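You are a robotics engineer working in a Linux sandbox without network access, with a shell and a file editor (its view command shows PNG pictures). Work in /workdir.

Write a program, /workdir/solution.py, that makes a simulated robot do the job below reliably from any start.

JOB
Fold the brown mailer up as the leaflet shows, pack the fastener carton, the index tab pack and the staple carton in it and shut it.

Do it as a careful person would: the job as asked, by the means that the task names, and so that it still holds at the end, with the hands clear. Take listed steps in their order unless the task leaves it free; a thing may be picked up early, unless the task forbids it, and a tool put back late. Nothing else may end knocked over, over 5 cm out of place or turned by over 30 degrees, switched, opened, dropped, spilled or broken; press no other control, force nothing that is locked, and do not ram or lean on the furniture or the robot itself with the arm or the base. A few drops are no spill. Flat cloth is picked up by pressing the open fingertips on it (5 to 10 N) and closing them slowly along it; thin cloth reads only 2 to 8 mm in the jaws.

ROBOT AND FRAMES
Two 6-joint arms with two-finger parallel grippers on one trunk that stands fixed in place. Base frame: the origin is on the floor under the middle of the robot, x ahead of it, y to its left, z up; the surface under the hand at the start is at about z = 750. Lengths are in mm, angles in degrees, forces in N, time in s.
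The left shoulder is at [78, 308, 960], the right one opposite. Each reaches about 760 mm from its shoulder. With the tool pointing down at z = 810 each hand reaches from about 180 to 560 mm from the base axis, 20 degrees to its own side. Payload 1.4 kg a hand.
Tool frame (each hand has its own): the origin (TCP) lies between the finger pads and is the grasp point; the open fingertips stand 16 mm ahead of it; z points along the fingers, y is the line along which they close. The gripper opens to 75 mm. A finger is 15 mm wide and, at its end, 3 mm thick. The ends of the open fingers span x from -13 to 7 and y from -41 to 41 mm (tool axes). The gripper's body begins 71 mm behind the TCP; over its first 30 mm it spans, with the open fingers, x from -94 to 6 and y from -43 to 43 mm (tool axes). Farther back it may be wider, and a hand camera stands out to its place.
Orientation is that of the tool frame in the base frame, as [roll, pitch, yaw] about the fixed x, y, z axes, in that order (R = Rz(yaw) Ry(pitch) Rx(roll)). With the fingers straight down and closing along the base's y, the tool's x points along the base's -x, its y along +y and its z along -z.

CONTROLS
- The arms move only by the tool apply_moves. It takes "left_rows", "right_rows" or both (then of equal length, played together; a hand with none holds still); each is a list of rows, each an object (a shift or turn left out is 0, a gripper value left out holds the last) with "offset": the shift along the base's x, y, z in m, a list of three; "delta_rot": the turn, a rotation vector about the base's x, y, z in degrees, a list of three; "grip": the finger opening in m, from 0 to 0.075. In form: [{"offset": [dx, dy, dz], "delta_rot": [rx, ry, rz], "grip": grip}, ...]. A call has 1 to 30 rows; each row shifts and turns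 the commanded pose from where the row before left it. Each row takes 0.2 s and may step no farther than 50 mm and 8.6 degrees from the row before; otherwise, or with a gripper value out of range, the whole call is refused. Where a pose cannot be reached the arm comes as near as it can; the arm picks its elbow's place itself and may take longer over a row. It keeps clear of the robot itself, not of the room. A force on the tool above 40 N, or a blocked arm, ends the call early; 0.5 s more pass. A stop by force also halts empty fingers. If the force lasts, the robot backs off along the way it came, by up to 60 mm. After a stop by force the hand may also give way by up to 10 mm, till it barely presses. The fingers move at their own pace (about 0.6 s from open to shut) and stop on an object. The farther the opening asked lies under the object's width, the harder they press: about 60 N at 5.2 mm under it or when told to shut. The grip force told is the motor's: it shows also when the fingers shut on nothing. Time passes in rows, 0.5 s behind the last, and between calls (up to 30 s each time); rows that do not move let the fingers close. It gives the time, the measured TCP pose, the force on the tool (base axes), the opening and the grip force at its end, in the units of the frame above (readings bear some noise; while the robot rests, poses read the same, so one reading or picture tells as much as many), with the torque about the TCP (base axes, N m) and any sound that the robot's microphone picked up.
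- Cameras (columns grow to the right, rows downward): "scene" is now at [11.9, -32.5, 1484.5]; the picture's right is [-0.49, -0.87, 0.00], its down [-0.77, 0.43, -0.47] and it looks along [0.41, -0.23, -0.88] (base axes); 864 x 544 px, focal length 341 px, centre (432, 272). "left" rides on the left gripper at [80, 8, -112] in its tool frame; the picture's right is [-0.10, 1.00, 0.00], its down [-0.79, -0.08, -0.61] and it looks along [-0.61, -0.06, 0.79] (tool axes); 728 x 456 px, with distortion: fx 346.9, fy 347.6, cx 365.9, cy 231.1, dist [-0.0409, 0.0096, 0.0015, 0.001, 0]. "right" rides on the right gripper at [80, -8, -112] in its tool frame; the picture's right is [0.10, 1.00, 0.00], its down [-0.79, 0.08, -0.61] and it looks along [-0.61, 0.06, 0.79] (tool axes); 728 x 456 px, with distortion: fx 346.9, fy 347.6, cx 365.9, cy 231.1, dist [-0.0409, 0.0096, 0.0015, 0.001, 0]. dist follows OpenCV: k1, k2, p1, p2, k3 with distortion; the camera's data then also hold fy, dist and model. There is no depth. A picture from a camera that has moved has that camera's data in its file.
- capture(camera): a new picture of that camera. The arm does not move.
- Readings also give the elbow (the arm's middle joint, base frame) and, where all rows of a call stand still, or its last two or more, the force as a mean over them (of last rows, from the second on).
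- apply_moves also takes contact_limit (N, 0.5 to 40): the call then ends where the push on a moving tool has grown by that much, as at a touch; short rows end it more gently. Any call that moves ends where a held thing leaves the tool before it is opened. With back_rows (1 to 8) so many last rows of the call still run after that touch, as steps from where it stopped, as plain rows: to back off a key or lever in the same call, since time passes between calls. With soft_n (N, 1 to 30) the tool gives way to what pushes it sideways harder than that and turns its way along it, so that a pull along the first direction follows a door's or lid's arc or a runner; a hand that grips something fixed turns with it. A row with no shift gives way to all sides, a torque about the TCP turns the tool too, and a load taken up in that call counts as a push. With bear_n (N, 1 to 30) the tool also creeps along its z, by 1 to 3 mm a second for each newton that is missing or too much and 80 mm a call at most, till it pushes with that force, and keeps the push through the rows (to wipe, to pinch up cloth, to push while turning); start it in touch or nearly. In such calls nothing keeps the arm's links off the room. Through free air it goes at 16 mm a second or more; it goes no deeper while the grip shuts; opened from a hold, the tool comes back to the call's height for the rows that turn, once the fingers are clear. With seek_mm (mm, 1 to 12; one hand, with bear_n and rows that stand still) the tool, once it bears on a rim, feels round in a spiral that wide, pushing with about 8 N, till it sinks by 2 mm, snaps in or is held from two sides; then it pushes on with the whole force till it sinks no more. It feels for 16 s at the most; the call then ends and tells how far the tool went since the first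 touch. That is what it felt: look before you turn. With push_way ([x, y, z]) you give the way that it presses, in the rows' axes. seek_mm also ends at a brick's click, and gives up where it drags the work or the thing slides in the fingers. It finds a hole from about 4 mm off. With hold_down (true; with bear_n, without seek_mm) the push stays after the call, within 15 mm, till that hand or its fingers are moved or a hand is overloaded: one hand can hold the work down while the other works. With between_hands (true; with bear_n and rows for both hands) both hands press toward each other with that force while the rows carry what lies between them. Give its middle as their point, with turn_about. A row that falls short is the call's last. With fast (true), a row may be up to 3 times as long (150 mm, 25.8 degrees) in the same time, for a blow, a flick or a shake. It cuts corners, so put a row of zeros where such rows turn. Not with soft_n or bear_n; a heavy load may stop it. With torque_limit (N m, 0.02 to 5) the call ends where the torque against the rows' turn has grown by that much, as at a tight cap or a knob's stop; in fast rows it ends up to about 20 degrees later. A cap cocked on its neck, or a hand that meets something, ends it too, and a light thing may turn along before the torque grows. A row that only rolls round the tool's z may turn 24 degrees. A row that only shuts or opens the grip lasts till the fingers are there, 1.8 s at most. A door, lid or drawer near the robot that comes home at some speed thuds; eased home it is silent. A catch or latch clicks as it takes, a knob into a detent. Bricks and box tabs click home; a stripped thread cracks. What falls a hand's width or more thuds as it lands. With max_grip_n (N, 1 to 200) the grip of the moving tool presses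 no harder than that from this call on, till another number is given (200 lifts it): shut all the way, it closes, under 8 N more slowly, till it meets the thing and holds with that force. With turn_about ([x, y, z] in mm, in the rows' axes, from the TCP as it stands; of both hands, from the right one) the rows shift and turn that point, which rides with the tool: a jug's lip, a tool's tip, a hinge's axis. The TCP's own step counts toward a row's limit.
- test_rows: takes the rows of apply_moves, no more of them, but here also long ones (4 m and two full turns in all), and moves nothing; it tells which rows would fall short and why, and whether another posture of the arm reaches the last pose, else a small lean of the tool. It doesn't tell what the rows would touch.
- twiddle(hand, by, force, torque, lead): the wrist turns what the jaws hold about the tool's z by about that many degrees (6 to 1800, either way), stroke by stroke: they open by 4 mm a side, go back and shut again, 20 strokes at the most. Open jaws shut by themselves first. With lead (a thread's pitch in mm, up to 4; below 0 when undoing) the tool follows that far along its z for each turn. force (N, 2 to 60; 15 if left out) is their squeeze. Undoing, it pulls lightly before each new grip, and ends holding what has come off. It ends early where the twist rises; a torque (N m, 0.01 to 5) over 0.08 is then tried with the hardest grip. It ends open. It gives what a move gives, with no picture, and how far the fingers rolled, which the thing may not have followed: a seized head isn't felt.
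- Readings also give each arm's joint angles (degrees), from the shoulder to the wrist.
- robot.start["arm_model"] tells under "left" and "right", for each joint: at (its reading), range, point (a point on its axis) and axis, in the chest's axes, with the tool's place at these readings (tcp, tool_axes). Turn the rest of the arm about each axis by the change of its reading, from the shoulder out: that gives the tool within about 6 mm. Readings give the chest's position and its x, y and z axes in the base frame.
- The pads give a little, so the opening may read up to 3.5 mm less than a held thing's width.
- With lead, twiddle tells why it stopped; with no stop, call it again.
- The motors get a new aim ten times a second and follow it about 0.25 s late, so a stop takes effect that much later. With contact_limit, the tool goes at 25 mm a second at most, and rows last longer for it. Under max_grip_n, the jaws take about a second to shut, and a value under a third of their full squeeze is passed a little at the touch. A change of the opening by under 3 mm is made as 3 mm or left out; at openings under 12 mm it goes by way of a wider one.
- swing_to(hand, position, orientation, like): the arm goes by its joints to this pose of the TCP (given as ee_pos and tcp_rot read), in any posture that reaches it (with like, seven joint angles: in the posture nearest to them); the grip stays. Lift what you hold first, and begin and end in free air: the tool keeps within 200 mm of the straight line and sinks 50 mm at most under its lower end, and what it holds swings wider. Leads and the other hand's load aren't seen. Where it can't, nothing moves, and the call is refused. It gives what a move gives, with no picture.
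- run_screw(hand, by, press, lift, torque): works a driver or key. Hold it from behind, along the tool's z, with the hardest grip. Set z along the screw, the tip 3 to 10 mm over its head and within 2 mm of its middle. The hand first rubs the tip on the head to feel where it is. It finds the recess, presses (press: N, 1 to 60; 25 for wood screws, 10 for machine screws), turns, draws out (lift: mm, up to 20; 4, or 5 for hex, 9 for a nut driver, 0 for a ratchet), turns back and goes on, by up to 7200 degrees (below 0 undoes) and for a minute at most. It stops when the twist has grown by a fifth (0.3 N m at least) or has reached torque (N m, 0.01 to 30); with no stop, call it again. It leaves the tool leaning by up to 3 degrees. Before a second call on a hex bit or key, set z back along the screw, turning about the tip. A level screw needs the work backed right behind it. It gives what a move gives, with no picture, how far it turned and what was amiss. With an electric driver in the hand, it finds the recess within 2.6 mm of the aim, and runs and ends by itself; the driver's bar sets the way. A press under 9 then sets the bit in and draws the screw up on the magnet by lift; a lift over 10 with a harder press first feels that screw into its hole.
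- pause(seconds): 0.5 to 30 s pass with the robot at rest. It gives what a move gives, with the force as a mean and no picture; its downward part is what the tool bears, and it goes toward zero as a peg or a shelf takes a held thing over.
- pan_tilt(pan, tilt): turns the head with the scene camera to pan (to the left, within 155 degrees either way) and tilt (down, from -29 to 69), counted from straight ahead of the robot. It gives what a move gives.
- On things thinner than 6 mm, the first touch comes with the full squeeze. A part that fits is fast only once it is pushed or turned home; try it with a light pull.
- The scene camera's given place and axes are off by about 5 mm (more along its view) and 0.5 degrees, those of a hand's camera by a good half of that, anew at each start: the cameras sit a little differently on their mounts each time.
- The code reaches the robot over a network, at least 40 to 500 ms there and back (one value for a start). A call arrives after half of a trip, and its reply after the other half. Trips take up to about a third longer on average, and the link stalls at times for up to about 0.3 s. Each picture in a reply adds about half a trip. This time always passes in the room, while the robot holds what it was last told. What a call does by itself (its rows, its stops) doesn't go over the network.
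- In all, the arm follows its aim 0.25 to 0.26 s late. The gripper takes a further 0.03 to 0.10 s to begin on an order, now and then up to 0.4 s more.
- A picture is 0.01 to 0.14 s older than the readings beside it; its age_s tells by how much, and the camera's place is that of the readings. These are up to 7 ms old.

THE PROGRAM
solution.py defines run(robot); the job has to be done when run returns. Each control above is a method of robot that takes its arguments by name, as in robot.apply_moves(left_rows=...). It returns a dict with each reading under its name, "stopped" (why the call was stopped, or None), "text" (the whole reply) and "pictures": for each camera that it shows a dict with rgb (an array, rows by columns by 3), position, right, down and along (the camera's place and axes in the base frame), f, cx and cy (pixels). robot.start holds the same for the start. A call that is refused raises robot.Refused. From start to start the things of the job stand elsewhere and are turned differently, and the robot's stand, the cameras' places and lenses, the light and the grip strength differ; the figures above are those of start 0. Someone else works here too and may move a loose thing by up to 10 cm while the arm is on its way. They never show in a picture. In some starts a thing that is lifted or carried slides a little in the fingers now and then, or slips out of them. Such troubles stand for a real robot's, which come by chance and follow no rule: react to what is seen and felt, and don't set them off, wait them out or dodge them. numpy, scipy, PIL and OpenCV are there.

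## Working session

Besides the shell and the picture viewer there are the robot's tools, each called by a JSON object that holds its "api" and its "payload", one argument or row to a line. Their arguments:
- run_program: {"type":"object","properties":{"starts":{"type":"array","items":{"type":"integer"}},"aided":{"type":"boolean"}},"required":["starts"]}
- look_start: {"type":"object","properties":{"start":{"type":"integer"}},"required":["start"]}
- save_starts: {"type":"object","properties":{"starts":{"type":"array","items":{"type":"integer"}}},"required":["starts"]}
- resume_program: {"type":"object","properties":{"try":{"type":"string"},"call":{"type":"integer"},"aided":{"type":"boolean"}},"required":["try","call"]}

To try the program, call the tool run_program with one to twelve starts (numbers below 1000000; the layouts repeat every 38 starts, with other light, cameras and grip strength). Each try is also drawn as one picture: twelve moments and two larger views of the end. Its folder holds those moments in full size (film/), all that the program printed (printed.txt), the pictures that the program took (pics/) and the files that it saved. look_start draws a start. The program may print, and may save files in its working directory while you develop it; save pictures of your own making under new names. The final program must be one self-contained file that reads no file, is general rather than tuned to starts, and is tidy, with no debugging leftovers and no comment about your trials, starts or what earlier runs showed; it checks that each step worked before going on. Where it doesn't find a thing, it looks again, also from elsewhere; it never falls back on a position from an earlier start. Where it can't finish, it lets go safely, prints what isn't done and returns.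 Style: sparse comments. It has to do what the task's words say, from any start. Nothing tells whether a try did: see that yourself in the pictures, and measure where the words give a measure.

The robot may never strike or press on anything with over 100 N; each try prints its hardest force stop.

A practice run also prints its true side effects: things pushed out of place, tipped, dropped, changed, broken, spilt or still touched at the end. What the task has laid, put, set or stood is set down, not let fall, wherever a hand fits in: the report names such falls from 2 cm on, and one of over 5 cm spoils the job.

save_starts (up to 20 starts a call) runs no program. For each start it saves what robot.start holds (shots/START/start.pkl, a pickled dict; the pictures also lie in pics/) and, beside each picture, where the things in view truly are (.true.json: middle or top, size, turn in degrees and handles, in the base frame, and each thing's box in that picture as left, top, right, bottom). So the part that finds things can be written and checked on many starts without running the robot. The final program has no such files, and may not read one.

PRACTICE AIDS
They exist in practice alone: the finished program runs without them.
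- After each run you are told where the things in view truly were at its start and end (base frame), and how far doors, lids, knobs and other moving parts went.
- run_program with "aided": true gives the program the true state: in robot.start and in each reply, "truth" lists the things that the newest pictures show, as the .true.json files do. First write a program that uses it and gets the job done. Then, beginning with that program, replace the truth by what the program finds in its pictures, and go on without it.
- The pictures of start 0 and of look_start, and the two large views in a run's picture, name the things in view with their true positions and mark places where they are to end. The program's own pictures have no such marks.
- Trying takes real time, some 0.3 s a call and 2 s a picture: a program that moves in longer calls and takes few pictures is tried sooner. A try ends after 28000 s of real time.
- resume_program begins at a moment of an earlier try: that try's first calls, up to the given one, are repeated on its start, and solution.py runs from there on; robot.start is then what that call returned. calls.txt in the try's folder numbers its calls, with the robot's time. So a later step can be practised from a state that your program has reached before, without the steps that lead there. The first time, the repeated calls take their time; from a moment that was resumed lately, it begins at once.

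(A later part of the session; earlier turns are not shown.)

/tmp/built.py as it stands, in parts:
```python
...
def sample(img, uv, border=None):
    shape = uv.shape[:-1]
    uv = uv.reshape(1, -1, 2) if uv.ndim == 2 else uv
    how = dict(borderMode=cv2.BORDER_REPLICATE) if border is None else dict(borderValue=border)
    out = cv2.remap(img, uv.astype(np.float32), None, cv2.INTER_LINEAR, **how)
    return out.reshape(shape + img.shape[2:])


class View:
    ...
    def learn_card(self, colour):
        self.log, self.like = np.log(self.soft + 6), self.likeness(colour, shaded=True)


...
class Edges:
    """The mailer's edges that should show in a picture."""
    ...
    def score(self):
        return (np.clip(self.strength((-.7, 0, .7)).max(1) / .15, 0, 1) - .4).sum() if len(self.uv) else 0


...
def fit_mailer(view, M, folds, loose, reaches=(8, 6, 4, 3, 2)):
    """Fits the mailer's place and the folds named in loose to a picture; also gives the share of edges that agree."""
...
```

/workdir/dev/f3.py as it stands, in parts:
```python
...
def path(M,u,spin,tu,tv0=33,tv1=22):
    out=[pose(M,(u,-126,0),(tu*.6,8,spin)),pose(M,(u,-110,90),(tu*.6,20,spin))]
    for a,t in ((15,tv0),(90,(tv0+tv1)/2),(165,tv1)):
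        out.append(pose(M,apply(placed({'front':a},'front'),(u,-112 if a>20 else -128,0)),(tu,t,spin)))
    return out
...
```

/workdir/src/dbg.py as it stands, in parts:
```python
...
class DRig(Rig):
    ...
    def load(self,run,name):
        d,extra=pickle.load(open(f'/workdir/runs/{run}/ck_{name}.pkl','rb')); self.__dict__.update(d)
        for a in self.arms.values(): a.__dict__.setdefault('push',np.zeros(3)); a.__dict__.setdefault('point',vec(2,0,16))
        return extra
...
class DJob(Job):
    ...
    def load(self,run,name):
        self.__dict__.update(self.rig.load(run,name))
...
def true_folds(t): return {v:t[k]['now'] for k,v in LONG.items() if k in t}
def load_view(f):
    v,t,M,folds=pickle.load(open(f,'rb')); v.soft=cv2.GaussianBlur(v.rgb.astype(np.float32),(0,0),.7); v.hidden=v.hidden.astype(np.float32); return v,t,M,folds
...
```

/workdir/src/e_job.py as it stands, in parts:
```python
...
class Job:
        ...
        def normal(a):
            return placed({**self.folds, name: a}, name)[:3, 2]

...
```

View /workdir/dev/v.png

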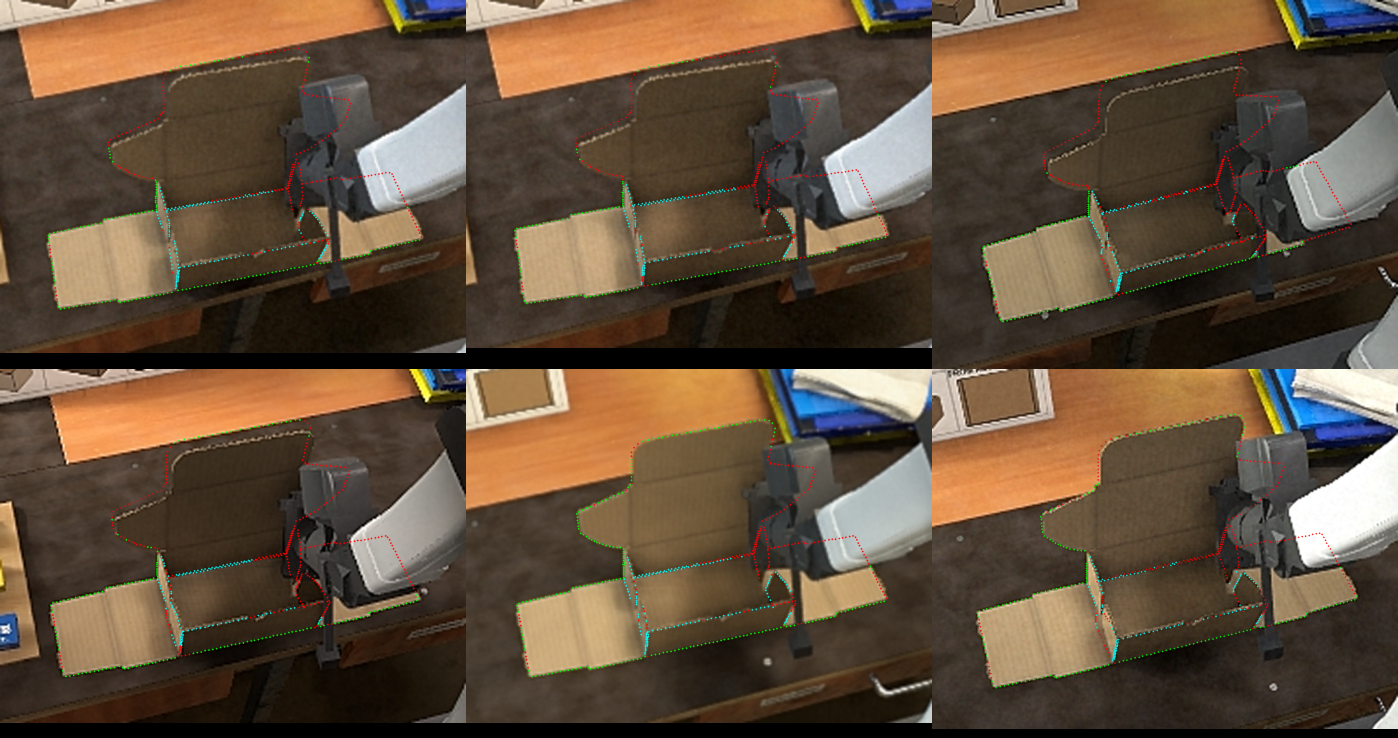

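```bash
cd /workdir; cat > dev/bw2.py <<'E'
import sys,glob,re; sys.path.insert(0,'/workdir/src')
from dbg import *
S=[]
for run in sorted(glob.glob('runs/0[56][0-9]_start*')):
    cks=sorted(glob.glob(run+'/ck_s[1-6].pkl'))
    if not cks: continue
    card=pickle.load(open(cks[0],'rb'))[1]['card']
    for f in sorted(glob.glob(run+'/v_*_located_scene.pkl')):
        v,t,M,folds=pickle.load(open(f,'rb')); tf=true_folds(t)
        if tf.get('back',0)>65 and abs(tf.get('left outer',0))<5 and folds['back']>65: S.append((f,card))
pickle.dump(S,open('dev/bw.pkl','wb')); print(len(S),len({f[:16] for f,_ in S}))
E
python3 dev/bw2.py; cat > dev/bw3.py <<'E'
import sys,glob,re; sys.path.insert(0,'/workdir/src')
from dbg import *
def contrast(e):
    line=e.uv[:,None]+e.normal[:,None]*np.array([-.5,0,.5])[None,:,None]; st=e.normal[:,None]
    return np.linalg.norm(sample(e.view.log,line-st)-sample(e.view.log,line+st),axis=-1).max(1)
res=[]
for f,card in pickle.load(open('dev/bw.pkl','rb')):
    v,t,M,folds=load_view(f); v.learn_card(card); tf=true_folds(t)
    M,fo,_=fit_mailer(v,M,folds,('back','front'))
    A=np.arange(76,97,.5); row=[]
    E=[Edges(v,M,{**fo,'back':a,'lid':-1.2},('lid','flap','left wing')) for a in A]
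    C=[contrast(e) for e in E]
    for sc in ([np.clip(c/.15,0,1).mean() for c in C],[np.clip(c/.3,0,1).mean() for c in C],[np.sqrt(np.clip(c/.5,0,1)).mean() for c in C],[e.score() for e in E]):
        row.append(A[np.argmax(sc)]-tf['back'])
    sc=np.array([np.clip(c/.3,0,1).mean() for c in C]); k=sc.argmax()
    print(f[5:22],'%.1f'%tf['back'],'old %.1f'%(fo['back']-tf['back']),np.array(row),'%.2f %.2f'%(sc[k],sc[np.abs(A-A[k])>2].max()))
E
python3 dev/bw3.py
```

```text
207 24
061_start52/v_336 91.6 old 0.4 [0.9 0.9 0.9 0.9] 0.96 0.59
061_start52/v_338 91.9 old 0.5 [1.1 0.6 0.6 1.1] 0.96 0.50
061_start52/v_340 87.7 old 0.6 [0.3 0.3 0.8 0.8] 0.95 0.57
061_start53/v_205 92.4 old 0.9 [0.6 1.1 1.1 0.6] 1.00 0.50
061_start53/v_207 92.4 old 0.9 [0.6 1.1 1.1 0.6] 1.00 0.51
061_start53/v_209 88.4 old 1.1 [0.6 1.6 1.1 1.6] 1.00 0.67
061_start53/v_211 87.1 old 1.0 [0.4 0.9 0.9 0.4] 0.99 0.57
061_start54/v_246 92.4 old 0.4 [0.1 0.1 0.6 0.1] 1.00 0.57
061_start54/v_248 92.4 old 0.4 [0.1 0.1 0.6 0.1] 1.00 0.57
061_start54/v_250 87.9 old 0.6 [0.1 0.6 0.6 0.1] 1.00 0.55
061_start54/v_551 89.7 old 0.7 [0.3 0.3 0.8 0.8] 0.95 0.63
061_start54/v_560 89.8 old 2.0 [2.2 2.7 2.2 1.7] 0.88 0.53
061_start54/v_562 89.8 old 0.0 [2.2 2.7 2.2 2.7] 0.89 0.54
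061_start54/v_577 89.8 old -1.6 [0.2 0.2 0.7 0.7] 0.94 0.65
061_start54/v_580 89.8 old -0.1 [0.2 0.2 0.7 0.2] 0.90 0.63
061_start55/v_218 92.4 old 0.8 [0.6 1.1 1.1 0.6] 1.00 0.57
061_start55/v_220 92.4 old 0.8 [0.6 0.6 1.1 0.6] 1.00 0.61
061_start55/v_222 87.9 old 1.1 [0.6 1.6 1.1 1.6] 1.00 0.60
061_start55/v_418 89.7 old -0.6 [0.8 1.3 1.3 1.3] 0.94 0.66
061_start55/v_428 90.1 old -1.3 [1.4 1.4 1.4 1.4] 0.95 0.49
061_start55/v_430 90.1 old -1.9 [2.9 1.9 1.9 1.9] 0.96 0.48
061_start55/v_448 89.5 old -3.4 [0.5 0.5 0.5 0. ] 0.96 0.62
061_start55/v_451 89.6 old -1.3 [0.9 0.4 0.9 0.4] 0.93 0.68
061_start56/v_279 91.7 old 0.3 [-0.2  0.8  0.8  0.3] 0.98 0.54
061_start56/v_281 91.7 old 0.2 [0.3 0.8 0.8 0.3] 0.98 0.53
061_start56/v_283 88.4 old 0.3 [0.1 0.6 0.6 0.1] 0.95 0.56
061_start57/v_208 90.3 old 0.1 [0.7 0.7 0.2 0.7] 0.95 0.43
061_start57/v_210 90.4 old 0.1 [0.6 0.6 0.6 0.6] 0.96 0.44
061_start57/v_212 89.0 old 0.2 [0.5 0.5 0.5 0. ] 0.96 0.49
061_start57/v_214 87.8 old 0.2 [0.7 0.7 0.2 0.7] 0.97 0.49
061_start57/v_265 76.7 old 1.0 [0.8 0.8 0.8 0.8] 0.97 0.53
061_start57/v_267 76.7 old 1.1 [1.3 1.3 1.3 1.3] 0.99 0.49
061_start57/v_269 81.5 old 1.1 [1.5 1.5 1.  1. ] 0.99 0.68
061_start57/v_271 86.9 old 0.9 [0.6 0.6 1.1 0.6] 0.97 0.56
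061_start57/v_323 92.4 old 0.9 [0.6 1.1 1.1 1.1] 0.93 0.46
061_start57/v_325 92.4 old 0.8 [1.1 1.1 1.1 1.1] 0.92 0.47
061_start57/v_327 88.2 old 1.0 [1.3 0.8 1.3 0.8] 0.96 0.56
061_start57/v_329 87.1 old 1.0 [1.4 1.4 0.9 1.4] 0.98 0.63
061_start58/v_223 92.4 old 0.3 [0.1 0.1 0.6 0.1] 0.95 0.53
061_start58/v_225 92.4 old 0.3 [0.6 0.1 0.6 0.1] 0.96 0.52
061_start58/v_227 88.5 old 0.4 [0.  1.  1.  0.5] 0.94 0.64
061_start58/v_290 89.3 old 0.1 [0.7 0.7 0.2 0.7] 0.97 0.52
061_start58/v_320 89.3 old -0.5 [0.7 0.7 0.2 0.7] 0.97 0.54
061_start58/v_352 89.3 old -0.5 [0.7 0.7 0.7 0.7] 0.97 0.51
061_start58/v_382 89.4 old -0.6 [0.6 0.6 0.6 0.6] 0.97 0.52
061_start58/v_413 89.4 old -0.3 [0.6 0.6 0.6 0.1] 0.91 0.66
061_start58/v_423 89.7 old -0.4 [-0.2  0.8  0.8  0.8] 0.90 0.73
061_start58/v_431 89.4 old -0.4 [1.1 1.1 1.1 1.1] 0.89 0.44
061_start58/v_433 89.4 old -0.6 [1.6 1.6 1.6 1.6] 0.88 0.42
061_start58/v_450 89.5 old -1.8 [0.5 0.  0.  0. ] 0.91 0.57
061_start58/v_453 89.5 old -0.4 [0.  0.5 1.  0.5] 0.90 0.59
061_start58/v_458 89.5 old -0.8 [0.  0.5 0.5 0.5] 0.90 0.57
061_start58/v_493 91.1 old 1.4 [-8.6  3.4  3.4  3.4] 0.39 0.37
061_start59/v_252 92.4 old 0.5 [1.6 1.1 1.1 0.1] 0.93 0.45
061_start59/v_254 92.4 old 0.5 [1.1 1.1 1.1 1.1] 0.93 0.45
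061_start59/v_256 88.0 old 0.7 [0.5 1.  1.  0.5] 0.98 0.53
061_start60/v_186 92.3 old 0.3 [0.2 0.2 0.2 0.2] 0.99 0.55
061_start60/v_188 92.3 old 0.3 [0.2 0.2 0.7 0.2] 1.00 0.57
061_start60/v_190 88.4 old 0.1 [0.1 0.6 0.6 0.1] 0.96 0.74
061_start60/v_253 89.4 old 0.6 [0.6 0.6 0.6 1.1] 0.98 0.49
061_start60/v_285 89.4 old 0.1 [0.6 0.6 0.6 0.6] 0.98 0.50
061_start60/v_315 89.4 old 0.2 [0.6 0.6 0.6 0.6] 0.97 0.50
061_start60/v_345 89.4 old 0.2 [0.6 0.6 0.6 1.1] 0.97 0.50
061_start60/v_375 89.5 old 0.2 [1. 1. 1. 0.] 0.97 0.82
061_start60/v_376 89.5 old 0.3 [1. 1. 1. 0.] 0.97 0.83
061_start60/v_407 89.5 old -0.3 [ 0.5  0.5  0.5 -0.5] 0.96 0.81
061_start60/v_408 89.5 old -0.3 [ 0.5  0.5  0.5 -0.5] 0.96 0.82
061_start60/v_438 89.5 old -0.1 [ 0.5  0.5  0.5 -0.5] 0.96 0.85
061_start60/v_439 89.5 old -0.1 [ 0.5  0.5  0.5 -0.5] 0.96 0.85
061_start61/v_206 92.4 old 0.4 [0.6 0.6 0.6 0.6] 0.95 0.41
061_start61/v_208 92.4 old 0.4 [0.6 0.6 0.6 0.6] 0.95 0.42
061_start61/v_210 88.5 old 0.3 [0.  0.5 0.5 0.5] 0.99 0.48
061_start61/v_246 82.7 old 1.5 [1.8 1.8 1.8 1.8] 0.99 0.52
061_start61/v_247 82.7 old 2.2 [2.8 2.8 2.3 2.8] 0.98 0.58
061_start61/v_272 92.4 old -11.7 [-11.4 -11.9 -11.4 -11.4] 0.81 0.53
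061_start61/v_274 92.4 old -11.6 [-11.4 -11.4 -11.4 -11.4] 0.80 0.51
061_start61/v_276 92.4 old -11.5 [-11.4 -11.4 -11.4 -11.4] 0.79 0.50
061_start61/v_278 92.4 old -11.4 [-11.4 -11.4 -11.4 -11.4] 0.80 0.52
061_start61/v_280 92.4 old -11.4 [-11.4 -11.4 -11.4 -11.4] 0.78 0.52
061_start61/v_282 91.2 old -10.7 [-10.2 -10.7 -10.7 -10.2] 0.79 0.52
061_start61/v_284 88.2 old -10.0 [-9.2 -9.7 -9.7 -9.2] 0.79 0.53
061_start62/v_228 92.0 old 0.5 [0.5 1.  1.  0. ] 0.94 0.60
061_start62/v_230 92.2 old 0.6 [0.3 0.8 0.8 0.3] 0.94 0.55
061_start62/v_232 88.3 old 0.5 [0.7 0.7 0.7 0.2] 0.98 0.65
061_start62/v_507 89.6 old -0.1 [0.9 1.4 1.4 1.4] 0.96 0.66
061_start62/v_517 89.7 old 0.1 [1.8 1.8 2.3 2.3] 0.99 0.68
061_start62/v_519 89.7 old -1.3 [1.8 1.8 1.8 2.3] 0.99 0.61
061_start62/v_537 90.1 old -2.9 [-0.1  0.9 -0.1 -0.1] 1.00 0.76
061_start62/v_540 90.1 old -0.5 [1.4 1.4 1.4 0.9] 1.00 0.73
061_start63/v_227 92.4 old 0.5 [1.6 1.1 1.1 0.6] 0.99 0.61
061_start63/v_229 92.4 old 0.5 [0.6 1.1 1.1 0.6] 0.99 0.61
061_start63/v_231 88.5 old 0.6 [0.5 1.  1.  0.5] 0.99 0.61
061_start63/v_233 87.2 old 0.7 [0.8 0.8 0.8 0.8] 0.98 0.53
061_start63/v_518 89.9 old -2.6 [1.1 1.1 1.1 0.6] 0.71 0.54
061_start63/v_527 90.0 old -1.6 [1.  1.5 1.5 1. ] 0.95 0.51
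061_start63/v_529 90.0 old -1.6 [2.5 2.  2.  2. ] 0.97 0.44
061_start63/v_547 89.7 old -3.2 [0.3 0.8 0.8 0.3] 0.97 0.62
061_start63/v_550 89.7 old -1.3 [0.8 0.8 0.8 0.3] 0.95 0.65
062_start64/v_293 92.4 old 0.8 [0.6 1.6 1.6 1.1] 0.97 0.61
062_start64/v_295 92.4 old 0.8 [0.6 1.6 1.6 1.1] 0.97 0.62
062_start64/v_297 88.3 old 1.1 [1.2 1.7 1.7 1.2] 0.99 0.66
062_start64/v_299 86.8 old 1.1 [0.7 1.7 1.7 0.7] 0.98 0.67
062_start65/v_243 92.4 old 0.7 [1.1 1.1 1.1 0.6] 0.99 0.65
062_start65/v_245 92.4 old 0.7 [0.6 1.1 0.6 0.1] 0.99 0.65
062_start65/v_247 88.6 old 0.9 [0.4 0.4 0.9 0.4] 0.99 0.68
062_start65/v_249 86.9 old 1.0 [0.1 0.6 1.1 0.1] 0.98 0.66
062_start65/v_324 89.2 old 0.6 [0.3 0.8 0.8 0.3] 0.98 0.55
062_start65/v_355 89.3 old -0.5 [1.2 0.7 0.7 0.7] 0.98 0.53
062_start65/v_384 89.3 old -0.6 [1.2 0.7 0.7 1.2] 0.98 0.54
062_start65/v_416 89.3 old -0.5 [0.7 0.7 0.7 0.7] 0.99 0.52
062_start65/v_447 89.8 old -0.8 [0.7 1.2 1.2 0.2] 0.95 0.71
062_start65/v_456 89.8 old -0.4 [1.7 1.2 1.2 1.7] 0.97 0.76
062_start65/v_466 89.9 old 0.0 [2.1 2.1 2.1 1.6] 0.91 0.53
062_start65/v_468 89.9 old -1.1 [2.6 2.6 2.1 2.1] 0.91 0.57
062_start65/v_487 90.1 old -2.5 [0.9 0.9 0.9 0.4] 0.91 0.62
062_start65/v_490 90.1 old -0.6 [1.4 1.9 1.4 0.9] 0.93 0.68
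062_start65/v_495 90.1 old -1.7 [1.4 1.4 0.9 0.4] 0.94 0.67
062_start65/v_527 91.1 old 1.5 [2.9 2.4 2.4 1.9] 0.56 0.39
062_start66/v_302 92.0 old 1.1 [0.5 1.5 1.5 1. ] 0.90 0.50
062_start66/v_304 92.1 old 1.1 [0.4 1.4 1.4 0.9] 0.90 0.49
062_start66/v_306 87.2 old 0.7 [1.3 1.3 1.8 0.8] 0.95 0.50
062_start66/v_534 89.5 old -1.4 [2.  1.5 1.5 1.5] 0.82 0.51
062_start66/v_544 89.8 old -2.3 [0.7 0.7 0.7 0.7] 0.78 0.41
062_start66/v_547 89.8 old -1.7 [1.2 1.2 1.7 1.2] 0.84 0.43
062_start66/v_566 89.8 old -2.6 [0.7 0.7 0.7 0.7] 0.99 0.61
062_start66/v_569 89.8 old -1.3 [1.2 1.2 1.2 1.2] 0.97 0.64
062_start67/v_235 92.4 old 0.2 [0.6 0.6 0.6 0.6] 0.98 0.49
062_start67/v_237 92.4 old 0.2 [0.6 0.6 0.6 0.6] 0.97 0.50
062_start67/v_239 87.5 old 0.4 [1.  1.  1.  0.5] 0.99 0.70
062_start67/v_314 89.1 old 0.4 [0.9 0.9 0.4 0.9] 0.99 0.47
062_start67/v_345 89.2 old -1.2 [0.8 0.8 0.3 0.8] 0.99 0.47
062_start67/v_375 89.2 old -1.1 [0.8 0.8 0.8 0.8] 0.99 0.47
062_start67/v_415 89.2 old -1.2 [0.8 0.8 0.8 0.8] 1.00 0.48
062_start67/v_431 89.3 old -1.3 [0.7 0.7 0.7 0.7] 0.99 0.46
062_start67/v_464 89.5 old -1.6 [-0.5  0.   0.  -0.5] 0.98 0.74
062_start67/v_474 89.6 old -1.0 [0.4 0.4 0.4 0.4] 0.91 0.63
062_start67/v_483 89.5 old -1.3 [0. 0. 0. 0.] 0.97 0.48
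062_start67/v_485 89.5 old -1.6 [0.5 1.  1.  0.5] 0.94 0.48
062_start67/v_504 89.4 old -2.4 [0.1 0.1 0.1 0.1] 0.94 0.62
062_start67/v_507 89.6 old -1.5 [-0.1 -0.1  0.4 -0.1] 0.97 0.63
062_start68/v_278 90.6 old 1.2 [1.4 0.9 1.4 1.4] 0.98 0.65
062_start68/v_280 90.9 old 1.1 [0.1 0.6 1.1 1.1] 0.98 0.72
062_start68/v_282 87.1 old 1.4 [0.4 0.9 1.4 1.4] 0.95 0.70
062_start68/v_550 89.6 old -1.1 [0.4 0.9 0.9 0.9] 0.95 0.71
062_start68/v_559 89.5 old -0.8 [1.5 2.  1.5 1.5] 0.94 0.56
062_start68/v_561 89.5 old -1.2 [2.  2.  2.  1.5] 0.94 0.56
062_start68/v_580 90.2 old -1.3 [1.8 1.8 1.8 1.8] 0.95 0.73
062_start68/v_583 90.2 old -1.4 [2.3 2.8 2.8 2.3] 0.93 0.63
062_start69/v_325 92.4 old 0.4 [0.6 0.6 0.6 0.6] 1.00 0.57
062_start69/v_327 92.4 old 0.4 [0.6 0.6 0.6 0.6] 1.00 0.56
062_start69/v_329 88.4 old 0.4 [0.1 0.6 0.6 0.1] 0.99 0.57
062_start69/v_529 89.7 old -1.4 [0.3 0.8 0.3 0.8] 0.92 0.61
062_start69/v_537 89.7 old -1.0 [0.8 0.8 0.8 0.8] 0.87 0.49
062_start69/v_539 89.7 old -1.5 [1.8 1.8 1.8 1.8] 0.90 0.51
062_start69/v_557 89.9 old -2.6 [0.6 0.6 0.6 1.1] 0.94 0.61
062_start69/v_560 89.9 old -1.6 [0.6 0.6 1.1 0.6] 0.88 0.56
062_start70/v_344 91.3 old 0.5 [0.2 0.7 0.7 0.2] 1.00 0.58
062_start70/v_346 91.3 old 0.5 [0.2 0.7 0.7 0.2] 1.00 0.56
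062_start70/v_348 87.9 old 0.6 [0.1 0.6 0.6 0.1] 0.99 0.54
062_start70/v_420 89.2 old 0.6 [0.8 0.8 0.8 0.8] 0.99 0.48
062_start70/v_451 89.3 old 0.3 [0.7 0.7 0.7 0.7] 0.99 0.48
062_start70/v_495 89.3 old 0.2 [0.7 0.7 0.7 0.7] 0.99 0.48
062_start70/v_524 89.3 old 0.3 [0.7 0.7 0.7 0.7] 0.99 0.48
062_start70/v_568 89.7 old 1.0 [0.3 0.8 0.8 0.8] 0.95 0.67
062_start70/v_578 89.4 old 0.4 [0.6 1.1 1.1 0.6] 0.91 0.49
062_start70/v_580 89.4 old 0.1 [1.1 1.1 1.1 1.1] 0.90 0.48
062_start70/v_596 89.6 old -1.0 [ 0.4 -0.1  0.4 -0.1] 0.92 0.66
062_start70/v_599 89.6 old -0.0 [ 0.4  0.4  0.4 -0.1] 0.91 0.59
062_start71/v_304 88.4 old 0.1 [0.6 0.6 0.6 0.6] 0.86 0.70
062_start71/v_306 88.5 old -2.4 [0.5 0.5 0.5 0.5] 0.87 0.71
062_start71/v_308 90.7 old -2.8 [0.3 0.8 0.8 0.8] 0.88 0.72
062_start72/v_252 92.1 old -5.1 [-0.1 -0.1 -0.1 -0.6] 0.96 0.60
062_start72/v_254 92.2 old -5.2 [ 0.3 -0.2 -0.2 -0.7] 0.96 0.61
062_start72/v_256 92.4 old -5.4 [ 0.1  0.1  0.1 -0.4] 0.94 0.58
062_start72/v_484 89.7 old 0.3 [0.8 0.8 0.8 1.3] 0.91 0.62
062_start72/v_493 89.6 old -0.5 [ 0.4  0.4 -0.1 -0.1] 0.97 0.55
062_start72/v_495 89.6 old -0.2 [0.9 0.4 0.4 0.9] 0.98 0.75
062_start72/v_511 89.4 old -1.3 [-0.4 -0.4 -0.4 -0.9] 0.99 0.75
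062_start72/v_514 89.4 old 0.1 [-0.4  0.1  0.1 -0.4] 0.99 0.69
062_start73/v_333 89.9 old 0.6 [0.1 1.1 1.1 0.6] 0.97 0.72
062_start73/v_335 89.9 old 0.7 [0.1 1.1 1.1 0.6] 0.97 0.71
062_start73/v_337 87.7 old 0.8 [0.3 0.8 0.8 0.8] 0.94 0.66
062_start74/v_284 91.1 old 0.6 [0.4 1.4 1.4 0.4] 0.92 0.59
062_start74/v_286 91.1 old 0.6 [0.9 1.4 1.4 0.4] 0.91 0.58
062_start74/v_288 87.7 old 0.8 [0.3 1.3 1.3 0.8] 0.92 0.64
062_start74/v_371 89.3 old 0.6 [1.7 0.7 0.7 0.7] 0.98 0.48
062_start74/v_401 89.3 old -0.9 [1.2 0.7 0.7 0.7] 0.98 0.50
062_start74/v_430 89.3 old -1.0 [0.7 0.7 0.7 0.7] 1.00 0.55
062_start74/v_462 89.4 old -1.0 [0.6 0.6 0.6 0.6] 1.00 0.57
062_start74/v_495 89.4 old -1.3 [0.1 0.1 0.1 0.1] 0.88 0.60
062_start74/v_503 89.7 old -0.8 [1.8 1.8 1.8 1.3] 0.88 0.66
062_start74/v_513 89.9 old -3.0 [0.6 0.6 0.6 0.6] 0.86 0.48
062_start74/v_515 89.9 old -1.8 [1.1 1.6 1.6 1.1] 0.95 0.50
062_start74/v_534 89.8 old -2.7 [0.7 0.2 0.7 0.2] 0.98 0.67
062_start74/v_537 89.8 old -1.6 [0.7 0.7 0.7 0.2] 0.98 0.65
062_start74/v_542 89.8 old -1.6 [0.7 0.7 1.2 0.2] 0.98 0.66
062_start74/v_575 91.0 old 7.2 [1.5 1.5 1.5 1.5] 0.54 0.34
062_start74/v_577 91.0 old -1.6 [1.  1.  1.  0.5] 0.40 0.37
062_start74/v_578 91.0 old -1.6 [1.  1.  1.5 1.5] 0.39 0.37
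062_start75/v_423 91.5 old -3.0 [2.  1.5 1.5 1.5] 0.92 0.72
062_start75/v_425 91.5 old -2.9 [1.5 1.5 2.  1.5] 0.91 0.72
062_start75/v_535 89.1 old 0.5 [0.9 0.9 0.9 0.9] 0.90 0.54
062_start75/v_566 89.1 old -0.9 [0.9 0.9 0.9 0.9] 0.91 0.52
062_start75/v_598 89.2 old -0.9 [0.3 0.8 0.8 0.8] 0.92 0.53
062_start75/v_676 89.3 old -0.8 [1.2 1.2 1.2 0.7] 0.91 0.54
062_start75/v_689 89.4 old -1.5 [2.6 2.1 2.1 0.1] 0.48 0.39
062_start75/v_690 89.4 old -1.2 [1.1 1.1 0.6 1.1] 0.94 0.55
```

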